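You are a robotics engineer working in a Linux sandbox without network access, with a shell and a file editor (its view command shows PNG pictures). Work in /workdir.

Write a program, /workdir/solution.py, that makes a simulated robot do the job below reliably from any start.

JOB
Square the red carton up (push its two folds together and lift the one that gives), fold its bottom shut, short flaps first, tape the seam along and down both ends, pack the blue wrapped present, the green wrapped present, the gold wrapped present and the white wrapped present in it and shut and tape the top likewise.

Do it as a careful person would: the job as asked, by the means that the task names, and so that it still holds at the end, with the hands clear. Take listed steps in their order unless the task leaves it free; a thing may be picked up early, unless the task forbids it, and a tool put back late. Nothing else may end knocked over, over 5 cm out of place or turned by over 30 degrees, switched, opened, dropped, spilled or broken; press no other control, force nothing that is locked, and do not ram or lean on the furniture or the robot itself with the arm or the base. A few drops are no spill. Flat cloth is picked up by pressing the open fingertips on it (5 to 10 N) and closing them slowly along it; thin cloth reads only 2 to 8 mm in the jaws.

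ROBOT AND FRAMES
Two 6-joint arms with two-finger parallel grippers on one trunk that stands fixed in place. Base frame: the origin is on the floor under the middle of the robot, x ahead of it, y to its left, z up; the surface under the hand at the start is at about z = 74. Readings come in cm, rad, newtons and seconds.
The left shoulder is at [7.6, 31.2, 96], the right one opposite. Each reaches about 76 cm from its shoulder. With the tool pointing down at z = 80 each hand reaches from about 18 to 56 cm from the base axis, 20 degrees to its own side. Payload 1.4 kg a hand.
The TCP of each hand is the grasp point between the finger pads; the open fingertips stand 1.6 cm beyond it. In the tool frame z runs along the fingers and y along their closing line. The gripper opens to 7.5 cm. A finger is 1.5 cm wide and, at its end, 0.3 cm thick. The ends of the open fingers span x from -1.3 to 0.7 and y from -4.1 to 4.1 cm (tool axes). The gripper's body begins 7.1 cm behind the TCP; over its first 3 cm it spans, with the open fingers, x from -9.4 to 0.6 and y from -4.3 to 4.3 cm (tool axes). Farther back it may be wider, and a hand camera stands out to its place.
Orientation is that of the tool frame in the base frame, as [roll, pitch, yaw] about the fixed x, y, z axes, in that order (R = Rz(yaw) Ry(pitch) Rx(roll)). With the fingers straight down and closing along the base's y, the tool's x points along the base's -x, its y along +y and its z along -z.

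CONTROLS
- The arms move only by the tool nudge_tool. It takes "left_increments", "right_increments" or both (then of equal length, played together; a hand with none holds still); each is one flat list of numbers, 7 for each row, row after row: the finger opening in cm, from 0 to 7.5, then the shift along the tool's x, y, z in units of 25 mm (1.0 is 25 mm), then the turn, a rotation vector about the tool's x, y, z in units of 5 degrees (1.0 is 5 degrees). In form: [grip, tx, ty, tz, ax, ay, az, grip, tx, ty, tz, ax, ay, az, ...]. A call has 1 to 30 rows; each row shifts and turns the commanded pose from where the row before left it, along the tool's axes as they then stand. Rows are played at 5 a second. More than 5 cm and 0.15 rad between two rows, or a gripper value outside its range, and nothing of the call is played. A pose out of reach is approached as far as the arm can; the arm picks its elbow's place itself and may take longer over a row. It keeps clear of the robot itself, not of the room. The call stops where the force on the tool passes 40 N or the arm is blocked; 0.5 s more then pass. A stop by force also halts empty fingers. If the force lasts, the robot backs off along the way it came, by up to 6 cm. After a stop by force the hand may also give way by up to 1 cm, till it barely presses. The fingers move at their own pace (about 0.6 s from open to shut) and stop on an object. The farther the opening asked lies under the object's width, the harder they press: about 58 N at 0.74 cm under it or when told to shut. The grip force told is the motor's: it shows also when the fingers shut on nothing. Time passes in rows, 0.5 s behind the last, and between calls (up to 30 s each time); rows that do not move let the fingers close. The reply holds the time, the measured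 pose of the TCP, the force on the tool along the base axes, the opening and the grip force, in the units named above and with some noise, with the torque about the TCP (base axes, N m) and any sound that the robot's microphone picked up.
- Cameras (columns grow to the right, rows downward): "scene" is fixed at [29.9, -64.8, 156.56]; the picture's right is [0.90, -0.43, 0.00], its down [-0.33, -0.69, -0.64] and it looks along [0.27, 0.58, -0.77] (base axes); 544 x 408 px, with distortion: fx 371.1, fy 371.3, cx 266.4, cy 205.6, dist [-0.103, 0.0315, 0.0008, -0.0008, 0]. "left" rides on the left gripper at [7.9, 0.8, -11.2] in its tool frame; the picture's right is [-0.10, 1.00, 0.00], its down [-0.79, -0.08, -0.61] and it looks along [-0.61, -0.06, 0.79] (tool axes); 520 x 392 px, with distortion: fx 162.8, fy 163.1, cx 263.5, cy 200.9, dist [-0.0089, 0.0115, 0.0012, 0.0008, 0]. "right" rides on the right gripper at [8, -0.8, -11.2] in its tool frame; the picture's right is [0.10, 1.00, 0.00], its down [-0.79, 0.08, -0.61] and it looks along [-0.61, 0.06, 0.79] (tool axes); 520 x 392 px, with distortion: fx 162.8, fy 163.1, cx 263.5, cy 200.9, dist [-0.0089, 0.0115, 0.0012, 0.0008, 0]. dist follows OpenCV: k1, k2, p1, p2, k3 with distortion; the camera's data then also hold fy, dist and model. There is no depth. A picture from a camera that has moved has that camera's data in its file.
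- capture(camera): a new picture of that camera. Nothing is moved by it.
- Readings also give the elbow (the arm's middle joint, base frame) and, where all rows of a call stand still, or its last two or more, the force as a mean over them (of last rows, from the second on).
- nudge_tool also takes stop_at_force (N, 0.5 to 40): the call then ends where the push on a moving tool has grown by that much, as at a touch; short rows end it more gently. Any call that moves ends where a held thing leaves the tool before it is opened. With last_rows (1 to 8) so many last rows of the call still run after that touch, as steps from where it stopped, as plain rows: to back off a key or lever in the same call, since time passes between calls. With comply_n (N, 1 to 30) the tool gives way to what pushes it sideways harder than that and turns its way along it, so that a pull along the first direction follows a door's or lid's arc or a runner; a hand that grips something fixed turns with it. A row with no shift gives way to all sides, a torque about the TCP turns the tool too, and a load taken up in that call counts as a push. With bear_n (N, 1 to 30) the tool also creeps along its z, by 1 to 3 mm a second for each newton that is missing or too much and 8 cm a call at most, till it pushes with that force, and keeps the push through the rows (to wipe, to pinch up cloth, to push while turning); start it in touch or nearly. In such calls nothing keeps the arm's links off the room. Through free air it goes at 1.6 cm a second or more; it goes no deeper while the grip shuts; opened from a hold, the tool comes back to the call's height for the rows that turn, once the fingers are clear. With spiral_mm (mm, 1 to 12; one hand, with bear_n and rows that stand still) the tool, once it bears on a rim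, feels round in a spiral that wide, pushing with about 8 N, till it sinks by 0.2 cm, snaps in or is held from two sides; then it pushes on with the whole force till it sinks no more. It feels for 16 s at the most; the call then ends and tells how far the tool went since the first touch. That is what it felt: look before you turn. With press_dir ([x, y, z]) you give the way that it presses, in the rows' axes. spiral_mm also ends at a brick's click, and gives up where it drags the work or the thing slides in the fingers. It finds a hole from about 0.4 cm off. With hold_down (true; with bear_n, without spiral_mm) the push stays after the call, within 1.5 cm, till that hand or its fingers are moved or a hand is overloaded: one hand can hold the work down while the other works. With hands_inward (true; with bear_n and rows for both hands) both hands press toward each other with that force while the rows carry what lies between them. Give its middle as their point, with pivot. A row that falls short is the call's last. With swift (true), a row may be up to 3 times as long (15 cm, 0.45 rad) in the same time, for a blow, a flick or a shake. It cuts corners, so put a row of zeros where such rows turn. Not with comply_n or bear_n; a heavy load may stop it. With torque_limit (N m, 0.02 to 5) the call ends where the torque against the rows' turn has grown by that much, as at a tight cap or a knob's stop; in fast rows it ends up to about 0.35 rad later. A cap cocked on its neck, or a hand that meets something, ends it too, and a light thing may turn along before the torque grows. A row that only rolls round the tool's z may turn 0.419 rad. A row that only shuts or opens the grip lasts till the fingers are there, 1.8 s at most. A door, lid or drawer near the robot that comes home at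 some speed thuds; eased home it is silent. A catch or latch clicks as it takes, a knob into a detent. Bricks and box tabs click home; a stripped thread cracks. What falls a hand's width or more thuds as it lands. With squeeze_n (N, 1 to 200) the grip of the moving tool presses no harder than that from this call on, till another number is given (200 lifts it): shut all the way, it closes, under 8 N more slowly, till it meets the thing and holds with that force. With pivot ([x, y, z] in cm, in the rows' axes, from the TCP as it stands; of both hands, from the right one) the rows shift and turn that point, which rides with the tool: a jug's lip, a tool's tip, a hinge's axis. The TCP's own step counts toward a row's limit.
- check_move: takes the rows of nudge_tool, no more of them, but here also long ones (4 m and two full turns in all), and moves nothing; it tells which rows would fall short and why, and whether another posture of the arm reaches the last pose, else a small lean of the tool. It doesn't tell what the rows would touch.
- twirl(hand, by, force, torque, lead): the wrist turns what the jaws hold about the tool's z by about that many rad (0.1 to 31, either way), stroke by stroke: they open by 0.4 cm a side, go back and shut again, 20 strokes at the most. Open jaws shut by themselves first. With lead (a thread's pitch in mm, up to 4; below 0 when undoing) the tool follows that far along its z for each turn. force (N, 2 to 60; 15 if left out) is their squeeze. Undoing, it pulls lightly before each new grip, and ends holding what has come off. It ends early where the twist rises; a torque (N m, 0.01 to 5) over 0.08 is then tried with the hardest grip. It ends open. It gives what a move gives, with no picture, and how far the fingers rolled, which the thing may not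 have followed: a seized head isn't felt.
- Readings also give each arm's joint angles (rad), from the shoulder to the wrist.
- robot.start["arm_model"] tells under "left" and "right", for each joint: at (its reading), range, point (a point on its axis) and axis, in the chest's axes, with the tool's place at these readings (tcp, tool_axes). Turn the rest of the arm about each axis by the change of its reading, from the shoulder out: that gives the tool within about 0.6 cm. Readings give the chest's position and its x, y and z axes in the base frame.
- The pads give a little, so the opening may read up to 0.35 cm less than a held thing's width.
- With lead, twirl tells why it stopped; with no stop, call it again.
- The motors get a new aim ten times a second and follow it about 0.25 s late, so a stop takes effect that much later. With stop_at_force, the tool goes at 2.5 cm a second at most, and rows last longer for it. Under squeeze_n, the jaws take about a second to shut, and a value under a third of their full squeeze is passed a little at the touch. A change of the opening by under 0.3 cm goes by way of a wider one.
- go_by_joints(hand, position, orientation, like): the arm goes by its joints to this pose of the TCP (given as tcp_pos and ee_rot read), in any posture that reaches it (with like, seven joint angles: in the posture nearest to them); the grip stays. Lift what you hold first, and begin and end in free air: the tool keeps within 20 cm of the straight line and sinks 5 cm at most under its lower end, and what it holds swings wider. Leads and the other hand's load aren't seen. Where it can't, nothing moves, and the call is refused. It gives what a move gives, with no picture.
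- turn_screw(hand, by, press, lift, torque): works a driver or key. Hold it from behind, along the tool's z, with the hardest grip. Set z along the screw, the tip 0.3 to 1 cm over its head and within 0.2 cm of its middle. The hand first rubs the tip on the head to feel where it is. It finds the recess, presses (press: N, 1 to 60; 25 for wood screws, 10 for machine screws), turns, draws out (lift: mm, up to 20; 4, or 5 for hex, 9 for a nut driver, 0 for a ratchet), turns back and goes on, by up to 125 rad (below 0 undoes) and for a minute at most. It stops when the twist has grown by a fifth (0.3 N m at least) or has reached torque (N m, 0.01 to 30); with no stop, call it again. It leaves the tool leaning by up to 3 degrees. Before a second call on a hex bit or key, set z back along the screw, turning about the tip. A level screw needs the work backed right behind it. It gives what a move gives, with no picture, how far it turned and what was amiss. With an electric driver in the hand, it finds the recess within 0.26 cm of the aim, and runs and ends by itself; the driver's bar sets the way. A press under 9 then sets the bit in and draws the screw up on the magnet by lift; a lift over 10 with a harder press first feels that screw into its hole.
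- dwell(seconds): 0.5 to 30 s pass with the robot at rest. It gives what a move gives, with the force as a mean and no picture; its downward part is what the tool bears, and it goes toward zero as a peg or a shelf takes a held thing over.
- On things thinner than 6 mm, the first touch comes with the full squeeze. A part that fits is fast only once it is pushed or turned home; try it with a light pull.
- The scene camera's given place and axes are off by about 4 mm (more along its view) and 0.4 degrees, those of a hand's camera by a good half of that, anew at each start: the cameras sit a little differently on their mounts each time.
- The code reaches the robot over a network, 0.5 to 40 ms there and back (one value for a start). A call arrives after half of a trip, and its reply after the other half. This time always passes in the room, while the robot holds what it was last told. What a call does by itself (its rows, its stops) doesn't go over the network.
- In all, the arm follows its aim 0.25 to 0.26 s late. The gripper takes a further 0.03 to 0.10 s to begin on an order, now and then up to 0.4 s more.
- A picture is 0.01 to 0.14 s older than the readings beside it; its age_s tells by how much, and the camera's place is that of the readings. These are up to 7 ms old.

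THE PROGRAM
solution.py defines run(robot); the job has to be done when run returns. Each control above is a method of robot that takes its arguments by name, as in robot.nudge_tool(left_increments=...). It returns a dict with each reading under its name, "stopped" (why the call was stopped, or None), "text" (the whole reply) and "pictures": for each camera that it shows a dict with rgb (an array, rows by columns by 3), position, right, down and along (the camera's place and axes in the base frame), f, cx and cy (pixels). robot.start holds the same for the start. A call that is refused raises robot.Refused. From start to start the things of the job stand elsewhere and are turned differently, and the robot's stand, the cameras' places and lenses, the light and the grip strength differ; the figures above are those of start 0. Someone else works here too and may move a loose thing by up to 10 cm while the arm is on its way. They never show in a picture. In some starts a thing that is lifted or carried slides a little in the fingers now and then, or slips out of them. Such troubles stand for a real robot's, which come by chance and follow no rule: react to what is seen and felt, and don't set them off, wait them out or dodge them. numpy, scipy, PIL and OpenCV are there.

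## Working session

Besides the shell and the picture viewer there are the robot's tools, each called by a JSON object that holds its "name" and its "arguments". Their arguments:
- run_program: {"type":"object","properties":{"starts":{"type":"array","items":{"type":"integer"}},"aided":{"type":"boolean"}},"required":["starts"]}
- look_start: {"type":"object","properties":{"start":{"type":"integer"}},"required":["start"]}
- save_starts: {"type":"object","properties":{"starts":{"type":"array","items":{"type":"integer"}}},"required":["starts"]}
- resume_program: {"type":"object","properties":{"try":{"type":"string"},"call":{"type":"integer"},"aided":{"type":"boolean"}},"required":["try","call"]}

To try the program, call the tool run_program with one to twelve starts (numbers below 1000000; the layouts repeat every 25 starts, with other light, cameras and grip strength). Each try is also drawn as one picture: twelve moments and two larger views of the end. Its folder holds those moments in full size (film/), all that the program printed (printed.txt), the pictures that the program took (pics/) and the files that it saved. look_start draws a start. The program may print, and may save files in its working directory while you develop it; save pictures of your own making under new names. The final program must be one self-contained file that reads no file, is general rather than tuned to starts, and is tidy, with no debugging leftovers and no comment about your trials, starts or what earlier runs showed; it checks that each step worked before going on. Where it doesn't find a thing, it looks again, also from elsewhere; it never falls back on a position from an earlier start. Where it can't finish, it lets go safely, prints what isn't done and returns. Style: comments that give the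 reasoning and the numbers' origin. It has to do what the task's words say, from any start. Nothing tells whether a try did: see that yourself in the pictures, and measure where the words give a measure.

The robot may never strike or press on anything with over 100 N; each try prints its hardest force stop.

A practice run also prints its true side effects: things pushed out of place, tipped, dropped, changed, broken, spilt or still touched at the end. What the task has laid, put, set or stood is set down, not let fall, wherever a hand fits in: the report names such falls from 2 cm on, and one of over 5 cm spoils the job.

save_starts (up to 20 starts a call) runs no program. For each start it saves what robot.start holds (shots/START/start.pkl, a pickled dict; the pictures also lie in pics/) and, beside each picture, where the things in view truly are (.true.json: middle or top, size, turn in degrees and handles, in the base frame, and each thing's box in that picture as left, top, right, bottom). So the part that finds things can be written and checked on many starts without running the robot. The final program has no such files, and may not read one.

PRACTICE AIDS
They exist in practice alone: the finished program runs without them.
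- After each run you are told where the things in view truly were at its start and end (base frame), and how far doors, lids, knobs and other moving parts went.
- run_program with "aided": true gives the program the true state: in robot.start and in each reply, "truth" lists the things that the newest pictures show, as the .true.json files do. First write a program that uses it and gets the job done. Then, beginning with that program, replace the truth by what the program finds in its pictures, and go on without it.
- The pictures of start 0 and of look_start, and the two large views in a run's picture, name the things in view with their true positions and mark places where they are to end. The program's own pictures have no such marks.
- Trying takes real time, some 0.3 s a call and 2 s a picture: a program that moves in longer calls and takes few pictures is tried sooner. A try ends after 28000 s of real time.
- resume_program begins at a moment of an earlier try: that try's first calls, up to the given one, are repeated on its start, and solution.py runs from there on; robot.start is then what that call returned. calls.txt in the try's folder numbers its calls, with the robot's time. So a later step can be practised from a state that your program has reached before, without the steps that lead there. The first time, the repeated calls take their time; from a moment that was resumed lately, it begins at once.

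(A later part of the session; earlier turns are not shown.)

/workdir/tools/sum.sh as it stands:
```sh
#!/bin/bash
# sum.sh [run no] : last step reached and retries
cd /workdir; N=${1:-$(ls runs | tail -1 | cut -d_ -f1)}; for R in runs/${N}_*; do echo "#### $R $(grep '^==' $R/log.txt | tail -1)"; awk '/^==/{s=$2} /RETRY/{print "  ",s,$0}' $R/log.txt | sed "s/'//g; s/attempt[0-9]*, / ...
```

{"name": "run_program", "arguments": {"starts": [148,149,150,151,152,153,154,155,156,157,158,159], "aided": false}}

```text
start 148: the program ran to its end; ended at 1005 s after 569 calls; force stops 0; side effects: none; picture: runs/075_start148/film.png
truly, at the start (base frame, cm): red carton middle [43.3, -9.2, 74.2], turned -83.0 degrees; wrapped present middle [33.8, 10.3, 75.9], turned -31.0 degrees; red carton inside top [38.9, -9.8, 82.3], turned -83.0 degrees; wrapped present middle [36.4, 21.5, 76.0], turned -84.0 degrees; wrapped present middle [55.6, 10.6, 75.7], turned -178.0 degrees; wrapped present middle [47.5, 19.4, 76.0], turned 54.0 degrees; red carton left bottom flap middle [34.3, -7.4, 74.8], turned to 0.0 degrees (shut 90.0, open 0.0); red carton front bottom flap middle [34.3, -10.4, 74.2], turned to 0.0 degrees (shut 90.0, open 0.0); red carton left wall middle [42.9, -6.3, 74.8], turned to 2.0 degrees (shut 90.0, open 0.0); red carton back bottom flap middle [36.3, -26.3, 75.1], turned to 0.0 degrees (shut 90.0, open 0.0); red carton right bottom flap middle [37.1, -29.2, 74.5], turned to -0.0 degrees (shut 90.0, open 0.0); red carton back wall middle [45.4, -25.1, 75.1], turned to 178.0 degrees (shut 90.0, open 0.0); red carton left top flap middle [51.6, -5.1, 74.8], turned to 0.0 degrees (shut 90.0, open 0.0); red carton right wall middle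 [45.8, -28.1, 74.5], turned to 2.0 degrees (shut 90.0, open 0.0); red carton front top flap middle [52.4, -8.1, 74.2], turned to 0.0 degrees (shut 90.0, open 0.0); red carton back top flap middle [54.4, -23.9, 75.1], turned to 0.0 degrees (shut 90.0, open 0.0)
truly, at the end (base frame, cm): red carton middle [39.8, -19.5, 79.2], turned 147.0 degrees; red carton right top flap middle [38.2, -8.9, 83.9], turned to 90.0 degrees (shut 90.0, open 0.0); red carton front top flap middle [42.0, -16.1, 84.3], turned to 90.2 degrees (shut 90.0, open 0.0); red carton right wall middle [34.8, -6.6, 79.2], turned to 90.6 degrees (shut 90.0, open 0.0); red carton back top flap middle [46.6, -9.3, 84.3], turned to 90.3 degrees (shut 90.0, open 0.0); red carton left top flap middle [50.3, -16.5, 83.9], turned to 90.0 degrees (shut 90.0, open 0.0); red carton back wall middle [48.7, -5.8, 79.2], turned to 89.4 degrees (shut 90.0, open 0.0); red carton left wall middle [53.7, -18.7, 79.2], turned to 90.6 degrees (shut 90.0, open 0.0); blue tape gun middle [54.8, -49.0, 76.9], turned 7.0 degrees
truly, parts that move: red carton left bottom flap turns from 90 (shut) to 0 (open) degrees: 0 at the start, 0 to 118 on the way, 89.7 at the end; red carton front bottom flap turns from 90 (shut) to 0 (open) degrees: 0 at the start, -0.1 to 90.3 on the way, 90 at the end; red carton left wall turns from 90 (shut) to 0 (open) degrees: 2 at the start, 2 to 135 on the way, 90.6 at the end; red carton back bottom flap turns from 90 (shut) to 0 (open) degrees: 0 at the start, 0 to 90.3 on the way, 90 at the end; red carton right bottom flap turns from 90 (shut) to 0 (open) degrees: -0 at the start, -0 to 138 on the way, 89.7 at the end; red carton back wall turns from 90 (shut) to 0 (open) degrees: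 178 at the start, 45 to 178 on the way, 89.4 at the end; red carton left top flap turns from 90 (shut) to 0 (open) degrees: 0 at the start, 0 to 128.8 on the way, 90 at the end; red carton right wall turns from 90 (shut) to 0 (open) degrees: 2 at the start, 2 to 135 on the way, 90.6 at the end

start 149: the program ran to its end; ended at 1073 s after 607 calls; force stops 0; side effects: none; picture: runs/075_start149/film.png
truly, at the start (base frame, cm): red carton middle [40.3, -21.3, 74.2], turned -77.0 degrees; wrapped present middle [34.2, -1.0, 75.9], turned 21.0 degrees; red carton inside top [36.0, -22.3, 82.3], turned -77.0 degrees; wrapped present middle [40.0, 11.4, 76.0], turned 12.0 degrees; wrapped present middle [50.2, 1.0, 75.7], turned -18.0 degrees; wrapped present middle [59.9, 5.1, 76.0], turned -115.0 degrees; red carton left bottom flap middle [31.2, -20.3, 74.8], turned to 0.0 degrees (shut 90.0, open 0.0); red carton front bottom flap middle [31.4, -23.3, 74.2], turned to 0.0 degrees (shut 90.0, open 0.0); red carton left wall middle [39.7, -18.3, 74.8], turned to 2.0 degrees (shut 90.0, open 0.0); red carton back bottom flap middle [35.0, -38.9, 75.1], turned to 0.0 degrees (shut 90.0, open 0.0); red carton back wall middle [43.9, -36.9, 75.1], turned to 178.0 degrees (shut 90.0, open 0.0); red carton left top flap middle [48.2, -16.4, 74.8], turned to 0.0 degrees (shut 90.0, open 0.0); red carton front top flap middle [49.3, -19.2, 74.2], turned to 0.0 degrees (shut 90.0, open 0.0); red carton back top flap middle [52.8, -34.8, 75.1], turned to 0.0 degrees (shut 90.0, open 0.0); kettle switch middle [63.8, 46.3, 85.8], turned to 0.0 degrees (shut 0.0, open 14.0)
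truly, at the end (base frame, cm): red carton middle [40.1, -19.6, 79.2], turned 148.0 degrees; red carton front top flap middle [42.2, -16.2, 84.3], turned to 90.2 degrees (shut 90.0, open 0.0); red carton right top flap middle [38.5, -9.1, 83.9], turned to 90.0 degrees (shut 90.0, open 0.0); red carton right wall middle [35.1, -6.8, 79.2], turned to 91.2 degrees (shut 90.0, open 0.0); red carton back top flap middle [46.9, -9.4, 84.3], turned to 90.2 degrees (shut 90.0, open 0.0); red carton left top flap middle [50.6, -16.6, 83.9], turned to 90.0 degrees (shut 90.0, open 0.0); red carton back wall middle [49.1, -6.0, 79.2], turned to 88.8 degrees (shut 90.0, open 0.0); red carton left wall middle [54.0, -18.8, 79.2], turned to 91.2 degrees (shut 90.0, open 0.0); blue tape gun middle [49.3, -58.9, 76.9], turned -18.0 degrees
truly, parts that move: red carton left bottom flap turns from 90 (shut) to 0 (open) degrees: 0 at the start, 0 to 119.4 on the way, 89.7 at the end; red carton front bottom flap turns from 90 (shut) to 0 (open) degrees: 0 at the start, -0.6 to 90.3 on the way, 90 at the end; red carton left wall turns from 90 (shut) to 0 (open) degrees: 2 at the start, 2 to 135 on the way, 91.2 at the end; red carton back bottom flap turns from 90 (shut) to 0 (open) degrees: 0 at the start, 0 to 90.3 on the way, 90 at the end; red carton back wall turns from 90 (shut) to 0 (open) degrees: 178 at the start, 45 to 178 on the way, 88.8 at the end; red carton left top flap turns from 90 (shut) to 0 (open) degrees: 0 at the start, -1.1 to 125.5 on the way, 90 at the end; red carton front top flap turns from 90 (shut) to 0 (open) degrees: 0 at the start, -1.5 to 90.3 on the way, 90.2 at the end; red carton back top flap turns from 90 (shut) to 0 (open) degrees: 0 at the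 start, -1.2 to 90.3 on the way, 90.2 at the end

start 150: the program ran to its end; ended at 1121 s after 630 calls; force stops 0; side effects: none; picture: runs/075_start150/film.png
truly, at the start (base frame, cm): red carton middle [48.7, -10.9, 74.2], turned -76.0 degrees; wrapped present middle [49.8, 21.9, 75.9], turned 5.0 degrees; red carton inside top [44.4, -12.0, 82.3], turned -76.0 degrees; wrapped present middle [35.5, 23.5, 76.0], turned 139.0 degrees; wrapped present middle [60.2, 10.0, 75.7], turned -127.0 degrees; wrapped present middle [62.8, 22.3, 76.0], turned -41.0 degrees; red carton front bottom flap middle [39.8, -13.1, 74.2], turned to 0.0 degrees (shut 90.0, open 0.0); red carton left bottom flap middle [39.5, -10.1, 74.8], turned to 0.0 degrees (shut 90.0, open 0.0); red carton back bottom flap middle [43.6, -28.6, 75.1], turned to 0.0 degrees (shut 90.0, open 0.0); red carton left wall middle [48.0, -8.0, 74.8], turned to 2.0 degrees (shut 90.0, open 0.0); red carton back wall middle [52.5, -26.4, 75.1], turned to 178.0 degrees (shut 90.0, open 0.0); red carton left top flap middle [56.5, -5.9, 74.8], turned to 0.0 degrees (shut 90.0, open 0.0); red carton front top flap middle [57.6, -8.7, 74.2], turned to 0.0 degrees (shut 90.0, open 0.0); red carton back top flap middle [61.4, -24.3, 75.1], turned to 0.0 degrees (shut 90.0, open 0.0); blue tape gun middle [51.7, -50.6, 76.9], turned 10.0 degrees
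truly, at the end (base frame, cm): red carton middle [37.8, -19.2, 79.2], turned 147.0 degrees; red carton right top flap middle [36.2, -8.4, 83.9], turned to 89.9 degrees (shut 90.0, open 0.0); red carton front top flap middle [40.0, -15.8, 84.3], turned to 90.2 degrees (shut 90.0, open 0.0); red carton right wall middle [32.8, -6.2, 79.2], turned to 89.4 degrees (shut 90.0, open 0.0); red carton back top flap middle [44.4, -8.8, 84.3], turned to 90.2 degrees (shut 90.0, open 0.0); red carton left top flap middle [48.1, -16.2, 83.9], turned to 89.9 degrees (shut 90.0, open 0.0); red carton back wall middle [46.6, -5.4, 79.2], turned to 90.6 degrees (shut 90.0, open 0.0); blue tape gun middle [51.4, -50.2, 76.9], turned 11.0 degrees; red carton left wall middle [51.6, -18.4, 79.2], turned to 89.4 degrees (shut 90.0, open 0.0)
truly, parts that move: red carton front bottom flap turns from 90 (shut) to 0 (open) degrees: 0 at the start, 0 to 90.3 on the way, 90 at the end; red carton left bottom flap turns from 90 (shut) to 0 (open) degrees: 0 at the start, 0 to 128.4 on the way, 89.7 at the end; red carton back bottom flap turns from 90 (shut) to 0 (open) degrees: 0 at the start, 0 to 90.3 on the way, 90 at the end; red carton left wall turns from 90 (shut) to 0 (open) degrees: 2 at the start, 2 to 135 on the way, 89.4 at the end; red carton back wall turns from 90 (shut) to 0 (open) degrees: 178 at the start, 45 to 178 on the way, 90.6 at the end; red carton left top flap turns from 90 (shut) to 0 (open) degrees: 0 at the start, -4.6 to 128.9 on the way, 89.9 at the end; red carton front top flap turns from 90 (shut) to 0 (open) degrees: 0 at the start, -0.8 to 90.3 on the way, 90.2 at the end; red carton back top flap turns from 90 (shut) to 0 (open) degrees: 0 at the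 start, -0.3 to 90.3 on the way, 90.2 at the end

start 151: the program ran to its end; ended at 1062 s after 605 calls; force stops 0; side effects: none; picture: runs/075_start151/film.png
truly, at the start (base frame, cm): red carton middle [49.6, -23.3, 74.2], turned -78.0 degrees; wrapped present middle [36.0, 3.9, 75.9], turned -14.0 degrees; red carton inside top [45.2, -24.3, 82.3], turned -78.0 degrees; wrapped present middle [36.9, 16.5, 76.0], turned -100.0 degrees; wrapped present middle [53.6, 11.4, 75.7], turned 150.0 degrees; wrapped present middle [49.3, 0.7, 76.0], turned 114.0 degrees; red carton front bottom flap middle [40.7, -25.2, 74.2], turned to 0.0 degrees (shut 90.0, open 0.0); red carton left bottom flap middle [40.4, -22.2, 74.8], turned to 0.0 degrees (shut 90.0, open 0.0); red carton back bottom flap middle [44.0, -40.9, 75.1], turned to 0.0 degrees (shut 90.0, open 0.0); red carton right bottom flap middle [45.0, -43.7, 74.5], turned to -0.0 degrees (shut 90.0, open 0.0); red carton left wall middle [49.0, -20.4, 74.8], turned to 2.0 degrees (shut 90.0, open 0.0); red carton back wall middle [52.9, -39.0, 75.1], turned to 178.0 degrees (shut 90.0, open 0.0); red carton left top flap middle [57.5, -18.6, 74.8], turned to 0.0 degrees (shut 90.0, open 0.0); red carton front top flap middle [58.5, -21.5, 74.2], turned to 0.0 degrees (shut 90.0, open 0.0); red carton back top flap middle [61.8, -37.1, 75.1], turned to 0.0 degrees (shut 90.0, open 0.0); kettle switch middle [63.8, 51.3, 85.8], turned to 0.0 degrees (shut 0.0, open 14.0)
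truly, at the end (base frame, cm): red carton middle [39.0, -19.7, 79.2], turned 147.0 degrees; red carton front top flap middle [41.2, -16.3, 84.3], turned to 90.2 degrees (shut 90.0, open 0.0); red carton right top flap middle [37.5, -9.0, 83.9], turned to 89.9 degrees (shut 90.0, open 0.0); red carton right wall middle [34.2, -6.8, 79.2], turned to 90.2 degrees (shut 90.0, open 0.0); red carton back top flap middle [45.8, -9.5, 84.3], turned to 90.2 degrees (shut 90.0, open 0.0); red carton left top flap middle [49.5, -16.8, 83.9], turned to 89.9 degrees (shut 90.0, open 0.0); red carton back wall middle [48.0, -6.1, 79.2], turned to 89.8 degrees (shut 90.0, open 0.0); red carton left wall middle [52.9, -19.0, 79.2], turned to 90.2 degrees (shut 90.0, open 0.0)
truly, parts that move: red carton front bottom flap turns from 90 (shut) to 0 (open) degrees: 0 at the start, -0.2 to 90.3 on the way, 90 at the end; red carton left bottom flap turns from 90 (shut) to 0 (open) degrees: 0 at the start, 0 to 124.4 on the way, 89.7 at the end; red carton back bottom flap turns from 90 (shut) to 0 (open) degrees: 0 at the start, -0.1 to 90.3 on the way, 89.9 at the end; red carton right bottom flap turns from 90 (shut) to 0 (open) degrees: -0 at the start, -0 to 139.6 on the way, 89.7 at the end; red carton left wall turns from 90 (shut) to 0 (open) degrees: 2 at the start, 2 to 135 on the way, 90.2 at the end; red carton back wall turns from 90 (shut) to 0 (open) degrees: 178 at the start, 45 to 178 on the way, 89.8 at the end; red carton left top flap turns from 90 (shut) to 0 (open) degrees: 0 at the start, 0 to 121.1 on the way, 89.9 at the end; red carton front top flap turns from 90 (shut) to 0 (open) degrees: 0 at the start, -1.7 to 90.3 on the way, 90.2 at the end

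start 152: the program ran to its end; ended at 1097 s after 611 calls; force stops 0; side effects: none; picture: runs/075_start152/film.png
truly, at the start (base frame, cm): red carton middle [41.1, -20.9, 74.2], turned -91.0 degrees; wrapped present middle [37.3, -0.7, 75.9], turned -33.0 degrees; red carton inside top [36.6, -20.8, 82.3], turned -91.0 degrees; wrapped present middle [33.7, 12.0, 76.0], turned -153.0 degrees; wrapped present middle [50.9, 1.8, 75.7], turned -153.0 degrees; wrapped present middle [43.7, 12.9, 76.0], turned 90.0 degrees; red carton back bottom flap middle [31.7, -36.7, 75.1], turned to 0.0 degrees (shut 90.0, open 0.0); red carton back wall middle [40.8, -36.9, 75.1], turned to 178.0 degrees (shut 90.0, open 0.0); red carton front bottom flap middle [31.9, -20.8, 74.2], turned to 0.0 degrees (shut 90.0, open 0.0); red carton left bottom flap middle [32.4, -17.7, 74.8], turned to 0.0 degrees (shut 90.0, open 0.0); red carton left wall middle [41.1, -17.9, 74.8], turned to 2.0 degrees (shut 90.0, open 0.0); red carton back top flap middle [49.9, -37.0, 75.1], turned to 0.0 degrees (shut 90.0, open 0.0); red carton front top flap middle [50.2, -21.1, 74.2], turned to 0.0 degrees (shut 90.0, open 0.0); red carton left top flap middle [49.8, -18.0, 74.8], turned to 0.0 degrees (shut 90.0, open 0.0); kettle switch middle [63.8, 46.3, 85.8], turned to 0.0 degrees (shut 0.0, open 14.0); mug middle [60.5, 70.0, 86.7], turned -150.0 degrees
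truly, at the end (base frame, cm): red carton middle [38.7, -19.1, 79.2], turned 148.0 degrees; red carton right top flap middle [37.0, -8.4, 83.9], turned to 90.0 degrees (shut 90.0, open 0.0); red carton front top flap middle [40.9, -15.7, 84.3], turned to 90.2 degrees (shut 90.0, open 0.0); red carton right wall middle [33.6, -6.2, 79.2], turned to 90.0 degrees (shut 90.0, open 0.0); red carton back top flap middle [45.3, -8.7, 84.3], turned to 90.3 degrees (shut 90.0, open 0.0); red carton left top flap middle [49.1, -16.0, 83.9], turned to 90.0 degrees (shut 90.0, open 0.0); red carton back wall middle [47.4, -5.3, 79.2], turned to 90.0 degrees (shut 90.0, open 0.0); blue tape gun middle [47.7, -56.9, 76.9], turned 14.0 degrees
truly, parts that move: red carton back bottom flap turns from 90 (shut) to 0 (open) degrees: 0 at the start, 0 to 90.3 on the way, 90 at the end; red carton back wall turns from 90 (shut) to 0 (open) degrees: 178 at the start, 45 to 178 on the way, 90 at the end; red carton front bottom flap turns from 90 (shut) to 0 (open) degrees: 0 at the start, 0 to 90.3 on the way, 90 at the end; red carton left bottom flap turns from 90 (shut) to 0 (open) degrees: 0 at the start, 0 to 119.1 on the way, 89.7 at the end; red carton left wall turns from 90 (shut) to 0 (open) degrees: 2 at the start, 2 to 135 on the way, 90 at the end; red carton back top flap turns from 90 (shut) to 0 (open) degrees: 0 at the start, -1.5 to 90.3 on the way, 90.3 at the end; red carton front top flap turns from 90 (shut) to 0 (open) degrees: 0 at the start, -1.7 to 90.3 on the way, 90.2 at the end; red carton left top flap turns from 90 (shut) to 0 (open) degrees: 0 at the start, 0 to 120.4 on the way, 90 at the end

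start 153: the program ran to its end; ended at 1154 s after 657 calls; force stops 0; side effects: none; picture: runs/075_start153/film.png
truly, at the start (base frame, cm): red carton middle [48.0, -26.7, 74.2], turned -70.0 degrees; wrapped present middle [43.3, -3.2, 75.9], turned -150.0 degrees; red carton inside top [43.8, -28.3, 82.3], turned -70.0 degrees; wrapped present middle [38.3, 9.2, 76.0], turned 70.0 degrees; wrapped present middle [58.7, -3.5, 75.7], turned 132.0 degrees; wrapped present middle [62.5, 6.4, 76.0], turned 14.0 degrees; red carton left bottom flap middle [38.7, -26.9, 74.8], turned to 0.0 degrees (shut 90.0, open 0.0); red carton front bottom flap middle [39.4, -29.9, 74.2], turned to 0.0 degrees (shut 90.0, open 0.0); red carton left wall middle [46.9, -23.9, 74.8], turned to 2.0 degrees (shut 90.0, open 0.0); red carton back bottom flap middle [45.0, -44.9, 75.1], turned to 0.0 degrees (shut 90.0, open 0.0); red carton back wall middle [53.5, -41.7, 75.1], turned to 178.0 degrees (shut 90.0, open 0.0); red carton left top flap middle [55.1, -20.9, 74.8], turned to 0.0 degrees (shut 90.0, open 0.0); red carton front top flap middle [56.5, -23.6, 74.2], turned to 0.0 degrees (shut 90.0, open 0.0); red carton back top flap middle [62.1, -38.6, 75.1], turned to 0.0 degrees (shut 90.0, open 0.0); kettle switch middle [68.8, 41.3, 85.8], turned to 0.0 degrees (shut 0.0, open 14.0)
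truly, at the end (base frame, cm): red carton middle [39.3, -23.1, 79.2], turned 146.0 degrees; red carton front top flap middle [41.5, -19.7, 84.3], turned to 90.1 degrees (shut 90.0, open 0.0); red carton left top flap middle [49.8, -20.2, 83.9], turned to 90.0 degrees (shut 90.0, open 0.0); red carton right top flap middle [37.9, -12.4, 83.9], turned to 90.0 degrees (shut 90.0, open 0.0); red carton right wall middle [34.6, -10.1, 79.2], turned to 90.5 degrees (shut 90.0, open 0.0); red carton back top flap middle [46.2, -13.0, 84.3], turned to 90.3 degrees (shut 90.0, open 0.0); red carton back wall middle [48.5, -9.6, 79.2], turned to 89.5 degrees (shut 90.0, open 0.0)
truly, parts that move: red carton left bottom flap turns from 90 (shut) to 0 (open) degrees: 0 at the start, 0 to 118.8 on the way, 89.7 at the end; red carton front bottom flap turns from 90 (shut) to 0 (open) degrees: 0 at the start, -0.9 to 90.3 on the way, 90 at the end; red carton left wall turns from 90 (shut) to 0 (open) degrees: 2 at the start, 2 to 135 on the way, 90.5 at the end; red carton back bottom flap turns from 90 (shut) to 0 (open) degrees: 0 at the start, -0.3 to 90.3 on the way, 90 at the end; red carton back wall turns from 90 (shut) to 0 (open) degrees: 178 at the start, 45 to 178 on the way, 89.5 at the end; red carton left top flap turns from 90 (shut) to 0 (open) degrees: 0 at the start, 0 to 124.2 on the way, 90 at the end; red carton front top flap turns from 90 (shut) to 0 (open) degrees: 0 at the start, -2.4 to 90.3 on the way, 90.1 at the end; red carton back top flap turns from 90 (shut) to 0 (open) degrees: 0 at the start, -1.4 to 90.3 on the way, 90.3 at the end

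start 154: the program ran to its end; ended at 1139 s after 620 calls; force stops 0; side effects: none; picture: runs/075_start154/film.png
truly, at the start (base frame, cm): red carton middle [43.0, -10.6, 74.2], turned -72.0 degrees; wrapped present middle [44.4, 10.9, 75.9], turned -89.0 degrees; red carton inside top [38.8, -12.0, 82.3], turned -72.0 degrees; wrapped present middle [50.4, 22.9, 76.0], turned -18.0 degrees; wrapped present middle [56.5, 9.6, 75.7], turned 159.0 degrees; wrapped present middle [63.3, 22.3, 76.0], turned 132.0 degrees; red carton left bottom flap middle [33.8, -10.5, 74.8], turned to 0.0 degrees (shut 90.0, open 0.0); red carton front bottom flap middle [34.3, -13.4, 74.2], turned to 0.0 degrees (shut 90.0, open 0.0); red carton left wall middle [42.1, -7.7, 74.8], turned to 2.0 degrees (shut 90.0, open 0.0); red carton back bottom flap middle [39.3, -28.6, 75.1], turned to 0.0 degrees (shut 90.0, open 0.0); red carton left top flap middle [50.4, -5.0, 74.8], turned to 0.0 degrees (shut 90.0, open 0.0); red carton front top flap middle [51.7, -7.7, 74.2], turned to 0.0 degrees (shut 90.0, open 0.0); red carton back wall middle [48.0, -25.8, 75.1], turned to 178.0 degrees (shut 90.0, open 0.0); red carton back top flap middle [56.7, -22.9, 75.1], turned to 0.0 degrees (shut 90.0, open 0.0)
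truly, at the end (base frame, cm): red carton middle [39.9, -19.1, 79.2], turned 147.0 degrees; red carton right top flap middle [38.4, -8.5, 83.9], turned to 89.9 degrees (shut 90.0, open 0.0); red carton front top flap middle [42.1, -15.7, 84.3], turned to 90.2 degrees (shut 90.0, open 0.0); red carton right wall middle [35.0, -6.2, 79.2], turned to 90.4 degrees (shut 90.0, open 0.0); red carton back top flap middle [46.7, -8.8, 84.3], turned to 90.2 degrees (shut 90.0, open 0.0); red carton left top flap middle [50.4, -16.1, 83.9], turned to 89.9 degrees (shut 90.0, open 0.0); red carton back wall middle [48.9, -5.4, 79.2], turned to 89.6 degrees (shut 90.0, open 0.0); blue tape gun middle [51.5, -48.9, 76.9], turned 16.0 degrees; red carton left wall middle [53.8, -18.3, 79.2], turned to 90.4 degrees (shut 90.0, open 0.0)
truly, parts that move: red carton left bottom flap turns from 90 (shut) to 0 (open) degrees: 0 at the start, 0 to 122.5 on the way, 89.7 at the end; red carton front bottom flap turns from 90 (shut) to 0 (open) degrees: 0 at the start, -0.3 to 90.3 on the way, 90 at the end; red carton left wall turns from 90 (shut) to 0 (open) degrees: 2 at the start, 2 to 135 on the way, 90.4 at the end; red carton back bottom flap turns from 90 (shut) to 0 (open) degrees: 0 at the start, -0.3 to 90.3 on the way, 90 at the end; red carton left top flap turns from 90 (shut) to 0 (open) degrees: 0 at the start, -0.1 to 122.1 on the way, 89.9 at the end; red carton front top flap turns from 90 (shut) to 0 (open) degrees: 0 at the start, -0.6 to 90.3 on the way, 90.2 at the end; red carton back wall turns from 90 (shut) to 0 (open) degrees: 178 at the start, 45 to 178 on the way, 89.6 at the end; red carton back top flap turns from 90 (shut) to 0 (open) degrees: 0 at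 the start, -1.6 to 90.3 on the way, 90.2 at the end

start 155: the program ran to its end; ended at 1124 s after 626 calls; force stops 0; side effects: none; picture: runs/075_start155/film.png
truly, at the start (base frame, cm): red carton middle [45.2, -28.3, 74.2], turned 13.0 degrees; wrapped present middle [39.5, 0.1, 75.9], turned 180.0 degrees; red carton inside top [46.2, -32.6, 82.3], turned 13.0 degrees; wrapped present middle [41.0, 8.2, 76.0], turned -7.0 degrees; wrapped present middle [52.5, -2.9, 75.7], turned -92.0 degrees; wrapped present middle [62.5, 6.4, 76.0], turned 169.0 degrees; red carton left top flap middle [40.3, -20.4, 74.8], turned to 0.0 degrees (shut 90.0, open 0.0); red carton left wall middle [42.3, -29.0, 74.8], turned to 2.0 degrees (shut 90.0, open 0.0); red carton front top flap middle [43.2, -19.4, 74.2], turned to 0.0 degrees (shut 90.0, open 0.0); red carton left bottom flap middle [44.3, -37.5, 74.8], turned to 0.0 degrees (shut 90.0, open 0.0); red carton front bottom flap middle [47.3, -37.2, 74.2], turned to 0.0 degrees (shut 90.0, open 0.0); kettle switch middle [68.8, 41.3, 85.8], turned to 0.0 degrees (shut 0.0, open 14.0); red carton back top flap middle [58.7, -15.8, 75.1], turned to 0.0 degrees (shut 90.0, open 0.0); red carton back wall middle [60.8, -24.6, 75.1], turned to 178.0 degrees (shut 90.0, open 0.0); red carton back bottom flap middle [62.9, -33.5, 75.1], turned to 0.0 degrees (shut 90.0, open 0.0); red carton right top flap middle [61.8, -15.5, 74.5], turned to -0.0 degrees (shut 90.0, open 0.0)
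truly, at the end (base frame, cm): red carton middle [38.9, -22.6, 79.2], turned 147.0 degrees; red carton front top flap middle [41.1, -19.2, 84.3], turned to 90.2 degrees (shut 90.0, open 0.0); red carton left top flap middle [49.3, -19.6, 83.9], turned to 89.9 degrees (shut 90.0, open 0.0); red carton right top flap middle [37.4, -11.9, 83.9], turned to 89.9 degrees (shut 90.0, open 0.0); red carton right wall middle [34.0, -9.6, 79.2], turned to 89.8 degrees (shut 90.0, open 0.0); red carton back top flap middle [45.6, -12.3, 84.3], turned to 90.2 degrees (shut 90.0, open 0.0); red carton back wall middle [47.8, -8.9, 79.2], turned to 90.2 degrees (shut 90.0, open 0.0)
truly, parts that move: red carton left top flap turns from 90 (shut) to 0 (open) degrees: 0 at the start, 0 to 118 on the way, 89.9 at the end; red carton left wall turns from 90 (shut) to 0 (open) degrees: 2 at the start, 2 to 135 on the way, 89.8 at the end; red carton front top flap turns from 90 (shut) to 0 (open) degrees: 0 at the start, -1 to 90.3 on the way, 90.2 at the end; red carton left bottom flap turns from 90 (shut) to 0 (open) degrees: 0 at the start, 0 to 123 on the way, 89.7 at the end; red carton front bottom flap turns from 90 (shut) to 0 (open) degrees: 0 at the start, -0.4 to 90.3 on the way, 90 at the end; kettle switch turns from 0 (shut) to 14 (open) degrees: 0 at the start, 0 to 0 on the way, 0 at the end; red carton back top flap turns from 90 (shut) to 0 (open) degrees: 0 at the start, -0.5 to 90.3 on the way, 90.2 at the end; red carton back wall turns from 90 (shut) to 0 (open) degrees: 178 at the start, 45 to 178 on the way, 90.2 at the end

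start 156: the program ran to its end; ended at 1130 s after 638 calls; force stops 0; side effects: none; picture: runs/075_start156/film.png
truly, at the start (base frame, cm): wrapped present middle [35.7, 4.6, 75.9], turned 0.0 degrees; red carton inside top [45.3, -12.5, 82.3], turned -90.0 degrees; wrapped present middle [62.8, 18.5, 76.0], turned 109.0 degrees; wrapped present middle [48.6, 3.9, 75.7], turned 50.0 degrees; wrapped present middle [50.0, 16.1, 76.0], turned 162.0 degrees; red carton front bottom flap middle [40.7, -12.5, 74.2], turned to 0.0 degrees (shut 90.0, open 0.0); red carton left bottom flap middle [41.1, -9.5, 74.8], turned to 0.0 degrees (shut 90.0, open 0.0); red carton back bottom flap middle [40.7, -28.5, 75.1], turned to 0.0 degrees (shut 90.0, open 0.0); red carton right bottom flap middle [41.1, -31.5, 74.5], turned to -0.0 degrees (shut 90.0, open 0.0); red carton left wall middle [49.8, -9.5, 74.8], turned to 2.0 degrees (shut 90.0, open 0.0); red carton back wall middle [49.8, -28.5, 75.1], turned to 178.0 degrees (shut 90.0, open 0.0); red carton right wall middle [49.8, -31.5, 74.5], turned to 2.0 degrees (shut 90.0, open 0.0); red carton left top flap middle [58.5, -9.5, 74.8], turned to 0.0 degrees (shut 90.0, open 0.0); red carton front top flap middle [58.9, -12.5, 74.2], turned to 0.0 degrees (shut 90.0, open 0.0); red carton back top flap middle [58.9, -28.5, 75.1], turned to 0.0 degrees (shut 90.0, open 0.0)
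truly, at the end (base frame, cm): red carton middle [40.1, -19.9, 79.2], turned 147.0 degrees; red carton front top flap middle [42.3, -16.5, 84.3], turned to 90.2 degrees (shut 90.0, open 0.0); red carton right top flap middle [38.6, -9.1, 83.9], turned to 90.0 degrees (shut 90.0, open 0.0); red carton right wall middle [35.2, -6.9, 79.2], turned to 90.0 degrees (shut 90.0, open 0.0); red carton back top flap middle [46.8, -9.6, 84.3], turned to 90.3 degrees (shut 90.0, open 0.0); red carton left top flap middle [50.5, -16.9, 83.9], turned to 90.0 degrees (shut 90.0, open 0.0); red carton back wall middle [49.1, -6.2, 79.2], turned to 90.0 degrees (shut 90.0, open 0.0); red carton left wall middle [53.9, -19.2, 79.2], turned to 90.0 degrees (shut 90.0, open 0.0); blue tape gun middle [51.6, -56.0, 76.9], turned 9.0 degrees
truly, parts that move: red carton front bottom flap turns from 90 (shut) to 0 (open) degrees: 0 at the start, -0.1 to 90.3 on the way, 90 at the end; red carton left bottom flap turns from 90 (shut) to 0 (open) degrees: 0 at the start, 0 to 125.9 on the way, 89.7 at the end; red carton back bottom flap turns from 90 (shut) to 0 (open) degrees: 0 at the start, -0.2 to 90.3 on the way, 90 at the end; red carton right bottom flap turns from 90 (shut) to 0 (open) degrees: -0 at the start, -0 to 135.8 on the way, 89.7 at the end; red carton left wall turns from 90 (shut) to 0 (open) degrees: 2 at the start, 2 to 135 on the way, 90 at the end; red carton back wall turns from 90 (shut) to 0 (open) degrees: 178 at the start, 45 to 178 on the way, 90 at the end; red carton right wall turns from 90 (shut) to 0 (open) degrees: 2 at the start, 2 to 135 on the way, 90 at the end; red carton left top flap turns from 90 (shut) to 0 (open) degrees: 0 at the start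, 0 to 121.9 on the way, 90 at the end

start 157: the program ran to its end; ended at 1125 s after 626 calls; force stops 0; side effects: none; picture: runs/075_start157/film.png
truly, at the start (base frame, cm): red carton middle [34.7, -17.6, 74.2], turned -93.0 degrees; wrapped present middle [35.7, 4.8, 75.9], turned -113.0 degrees; red carton inside top [30.3, -17.4, 82.3], turned -93.0 degrees; wrapped present middle [34.6, 18.2, 76.0], turned 103.0 degrees; wrapped present middle [47.5, 6.3, 75.7], turned -84.0 degrees; wrapped present middle [52.3, 15.6, 76.0], turned 17.0 degrees; red carton left bottom flap middle [26.2, -14.1, 74.8], turned to 0.0 degrees (shut 90.0, open 0.0); red carton left wall middle [34.9, -14.6, 74.8], turned to 2.0 degrees (shut 90.0, open 0.0); red carton front bottom flap middle [25.6, -17.1, 74.2], turned to 0.0 degrees (shut 90.0, open 0.0); red carton left top flap middle [43.6, -15.1, 74.8], turned to 0.0 degrees (shut 90.0, open 0.0); red carton front top flap middle [43.8, -18.2, 74.2], turned to 0.0 degrees (shut 90.0, open 0.0); red carton back bottom flap middle [24.7, -33.0, 75.1], turned to 0.0 degrees (shut 90.0, open 0.0); red carton back wall middle [33.8, -33.6, 75.1], turned to 178.0 degrees (shut 90.0, open 0.0); red carton back top flap middle [42.9, -34.1, 75.1], turned to 0.0 degrees (shut 90.0, open 0.0); kettle switch middle [58.8, 51.3, 85.8], turned to 0.0 degrees (shut 0.0, open 14.0); carton leaflet middle [68.0, -20.0, 87.3], turned -92.0 degrees
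truly, at the end (base frame, cm): red carton middle [36.9, -19.1, 79.2], turned 146.0 degrees; red carton right top flap middle [35.6, -8.4, 83.9], turned to 89.9 degrees (shut 90.0, open 0.0); red carton front top flap middle [39.2, -15.7, 84.3], turned to 90.2 degrees (shut 90.0, open 0.0); red carton right wall middle [32.3, -6.1, 79.2], turned to 90.5 degrees (shut 90.0, open 0.0); red carton back top flap middle [43.9, -9.0, 84.3], turned to 90.2 degrees (shut 90.0, open 0.0); red carton left top flap middle [47.5, -16.3, 83.9], turned to 89.9 degrees (shut 90.0, open 0.0); red carton back wall middle [46.2, -5.6, 79.2], turned to 89.5 degrees (shut 90.0, open 0.0); red carton left wall middle [50.8, -18.6, 79.2], turned to 90.5 degrees (shut 90.0, open 0.0); blue tape gun middle [53.1, -57.0, 76.9], turned -14.0 degrees
truly, parts that move: red carton left bottom flap turns from 90 (shut) to 0 (open) degrees: 0 at the start, 0 to 121.2 on the way, 89.7 at the end; red carton left wall turns from 90 (shut) to 0 (open) degrees: 2 at the start, 2 to 135 on the way, 90.5 at the end; red carton front bottom flap turns from 90 (shut) to 0 (open) degrees: 0 at the start, -0.8 to 90.3 on the way, 90 at the end; red carton left top flap turns from 90 (shut) to 0 (open) degrees: 0 at the start, 0 to 121.1 on the way, 89.9 at the end; red carton front top flap turns from 90 (shut) to 0 (open) degrees: 0 at the start, -1.4 to 90.3 on the way, 90.2 at the end; red carton back bottom flap turns from 90 (shut) to 0 (open) degrees: 0 at the start, 0 to 90.3 on the way, 90 at the end; red carton back wall turns from 90 (shut) to 0 (open) degrees: 178 at the start, 45 to 178 on the way, 89.5 at the end; red carton back top flap turns from 90 (shut) to 0 (open) degrees: 0 at the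 start, -1.3 to 90.3 on the way, 90.2 at the end

start 158: the program ran to its end; ended at 1074 s after 606 calls; force stops 0; side effects: none; picture: runs/075_start158/film.png
truly, at the start (base frame, cm): red carton middle [50.2, -18.7, 74.2], turned -124.0 degrees; wrapped present middle [31.5, -6.7, 75.9], turned -56.0 degrees; red carton inside top [46.5, -16.2, 82.3], turned -124.0 degrees; wrapped present middle [42.6, 16.2, 76.0], turned -1.0 degrees; wrapped present middle [42.7, 6.8, 75.7], turned 23.0 degrees; wrapped present middle [60.7, 13.5, 76.0], turned -167.0 degrees; red carton back bottom flap middle [33.7, -26.8, 75.1], turned to 0.0 degrees (shut 90.0, open 0.0); red carton right bottom flap middle [32.3, -29.5, 74.5], turned to -0.0 degrees (shut 90.0, open 0.0); red carton front bottom flap middle [42.7, -13.6, 74.2], turned to 0.0 degrees (shut 90.0, open 0.0); red carton left bottom flap middle [44.7, -11.3, 74.8], turned to 0.0 degrees (shut 90.0, open 0.0); red carton back wall middle [41.2, -31.9, 75.1], turned to 178.0 degrees (shut 90.0, open 0.0); red carton left wall middle [51.9, -16.2, 74.8], turned to 2.0 degrees (shut 90.0, open 0.0); red carton back top flap middle [48.8, -37.1, 75.1], turned to 0.0 degrees (shut 90.0, open 0.0); red carton front top flap middle [57.8, -23.9, 74.2], turned to 0.0 degrees (shut 90.0, open 0.0); red carton left top flap middle [59.1, -21.2, 74.8], turned to 0.0 degrees (shut 90.0, open 0.0); kettle switch middle [63.8, 51.3, 85.8], turned to 0.0 degrees (shut 0.0, open 14.0)
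truly, at the end (base frame, cm): red carton middle [39.0, -19.5, 79.2], turned 147.0 degrees; red carton right top flap middle [37.6, -8.9, 83.9], turned to 90.0 degrees (shut 90.0, open 0.0); red carton front top flap middle [41.2, -16.1, 84.3], turned to 90.2 degrees (shut 90.0, open 0.0); red carton right wall middle [34.3, -6.6, 79.2], turned to 91.2 degrees (shut 90.0, open 0.0); red carton back top flap middle [46.0, -9.4, 84.3], turned to 90.3 degrees (shut 90.0, open 0.0); red carton left top flap middle [49.7, -16.5, 83.9], turned to 90.0 degrees (shut 90.0, open 0.0); red carton back wall middle [48.3, -6.0, 79.2], turned to 88.8 degrees (shut 90.0, open 0.0); blue tape gun middle [54.4, -57.0, 76.9], turned 22.0 degrees
truly, parts that move: red carton back bottom flap turns from 90 (shut) to 0 (open) degrees: 0 at the start, 0 to 90.3 on the way, 90 at the end; red carton right bottom flap turns from 90 (shut) to 0 (open) degrees: -0 at the start, -0 to 140.5 on the way, 89.7 at the end; red carton front bottom flap turns from 90 (shut) to 0 (open) degrees: 0 at the start, 0 to 90.3 on the way, 90 at the end; red carton left bottom flap turns from 90 (shut) to 0 (open) degrees: 0 at the start, 0 to 123 on the way, 89.7 at the end; red carton back wall turns from 90 (shut) to 0 (open) degrees: 178 at the start, 45 to 178 on the way, 88.8 at the end; red carton left wall turns from 90 (shut) to 0 (open) degrees: 2 at the start, 2 to 135 on the way, 91.2 at the end; red carton back top flap turns from 90 (shut) to 0 (open) degrees: 0 at the start, -1.5 to 90.3 on the way, 90.3 at the end; red carton front top flap turns from 90 (shut) to 0 (open) degrees: 0 at the start, -2.5 to 90.3 on the way, 90.2 at the end

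start 159: the program ran to its end; ended at 1326 s after 743 calls; force stops 0; side effects: none; picture: runs/075_start159/film.png
truly, at the start (base frame, cm): red carton middle [43.4, -3.9, 74.2], turned -49.0 degrees; wrapped present middle [36.2, 18.9, 75.9], turned 5.0 degrees; red carton inside top [40.0, -6.9, 82.3], turned -49.0 degrees; wrapped present middle [33.4, 28.3, 76.0], turned -98.0 degrees; wrapped present middle [54.6, 26.7, 75.7], turned -165.0 degrees; wrapped present middle [58.3, 16.7, 76.0], turned -10.0 degrees; red carton left bottom flap middle [34.8, -7.4, 74.8], turned to 0.0 degrees (shut 90.0, open 0.0); red carton front bottom flap middle [36.5, -9.9, 74.2], turned to 0.0 degrees (shut 90.0, open 0.0); red carton left wall middle [41.4, -1.7, 74.8], turned to 2.0 degrees (shut 90.0, open 0.0); red carton back bottom flap middle [47.0, -22.0, 75.1], turned to 0.0 degrees (shut 90.0, open 0.0); red carton left top flap middle [48.0, 4.1, 74.8], turned to 0.0 degrees (shut 90.0, open 0.0); red carton back wall middle [53.9, -16.0, 75.1], turned to 178.0 degrees (shut 90.0, open 0.0); red carton front top flap middle [50.3, 2.1, 74.2], turned to 0.0 degrees (shut 90.0, open 0.0); red carton back top flap middle [60.7, -10.0, 75.1], turned to 0.0 degrees (shut 90.0, open 0.0); blue tape gun middle [51.9, -36.0, 76.9], turned -15.0 degrees
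truly, at the end (base frame, cm): red carton middle [37.4, -19.5, 79.2], turned 148.0 degrees; red carton front top flap middle [39.6, -16.0, 84.4], turned to 88.7 degrees (shut 90.0, open 0.0); red carton right top flap middle [35.8, -8.8, 83.9], turned to 89.9 degrees (shut 90.0, open 0.0); red carton right wall middle [32.3, -6.6, 79.2], turned to 90.4 degrees (shut 90.0, open 0.0); red carton left top flap middle [47.9, -16.3, 83.9], turned to 89.9 degrees (shut 90.0, open 0.0); red carton back top flap middle [44.1, -9.1, 84.3], turned to 90.2 degrees (shut 90.0, open 0.0); red carton back wall middle [46.2, -5.7, 79.2], turned to 89.6 degrees (shut 90.0, open 0.0); blue tape gun middle [52.6, -36.1, 76.9], turned -13.0 degrees
truly, parts that move: red carton left bottom flap turns from 90 (shut) to 0 (open) degrees: 0 at the start, 0 to 120.7 on the way, 89.7 at the end; red carton front bottom flap turns from 90 (shut) to 0 (open) degrees: 0 at the start, 0 to 90.3 on the way, 90 at the end; red carton left wall turns from 90 (shut) to 0 (open) degrees: 2 at the start, 2 to 135 on the way, 90.4 at the end; red carton back bottom flap turns from 90 (shut) to 0 (open) degrees: 0 at the start, -1.1 to 90.3 on the way, 90 at the end; red carton left top flap turns from 90 (shut) to 0 (open) degrees: 0 at the start, -4.9 to 121.5 on the way, 89.9 at the end; red carton back wall turns from 90 (shut) to 0 (open) degrees: 178 at the start, 45 to 178 on the way, 89.6 at the end; red carton front top flap turns from 90 (shut) to 0 (open) degrees: 0 at the start, -1.3 to 90.3 on the way, 88.7 at the end; red carton back top flap turns from 90 (shut) to 0 (open) degrees: 0 at the start, -1 to 90.3 on the way, 90.2 at the end
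```

```bash
cd /workdir; tools/sum.sh 075 8; grep -h '   tape' runs/075_*/log.txt | awk '{printf "%s/%s ",$(NF-1),$NF} NR%4==0{print ""}'
```

```text
#### runs/075_start148 == end 569 t1004
#### runs/075_start149 == end 607 t1073
#### runs/075_start150 == end 630 t1121
#### runs/075_start151 == end 605 t1062
#### runs/075_start152 == end 611 t1097
#### runs/075_start153 == end 657 t1154
   clear 22 RETRY the blue present has slipped from the hand [clear_table2306, move_present2296, set_down995, move336, play310] 
   white 451 RETRY the white present has slipped from the hand [pack2368, travel410, play310] 
#### runs/075_start154 == end 620 t1139
#### runs/075_start155 == end 626 t1124
#### runs/075_start156 == end 638 t1130
   green 334 RETRY the green present cannot be reached [pack2336, move_present2291, take_present2077, hold2070] 
#### runs/075_start157 == end 626 t1125
   white 412 RETRY the hand missed the white present [pack2336, move_present2291, take_present2083, grasp980] 
#### runs/075_start158 == end 606 t1074
#### runs/075_start159 == end 743 t1326
   tape 192 RETRY the tape does not stick to the far wall [tape1990, run_tape1918] 
   tape 234 RETRY the tape does not stick to the far wall [tape1990, run_tape1918] 
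   blue 394 RETRY the blue present has slipped from the hand [pack2368, travel410, play310] 
30/30 5/5 44/44 5/5 
33/33 5/5 47/47 5/5 
18/18 10/10 47/47 10/10 
49/49 5/5 55/55 5/5 
52/52 10/10 63/63 10/10 
40/40 10/10 63/63 10/10 
19/19 5/5 45/45 5/5 
26/26 5/5 42/42 5/5 
34/34 5/5 42/42 5/5 
39/39 5/5 42/42 5/5 
38/38 5/5 49/49 5/5 
37/37 5/5 58/58 10/10 
```

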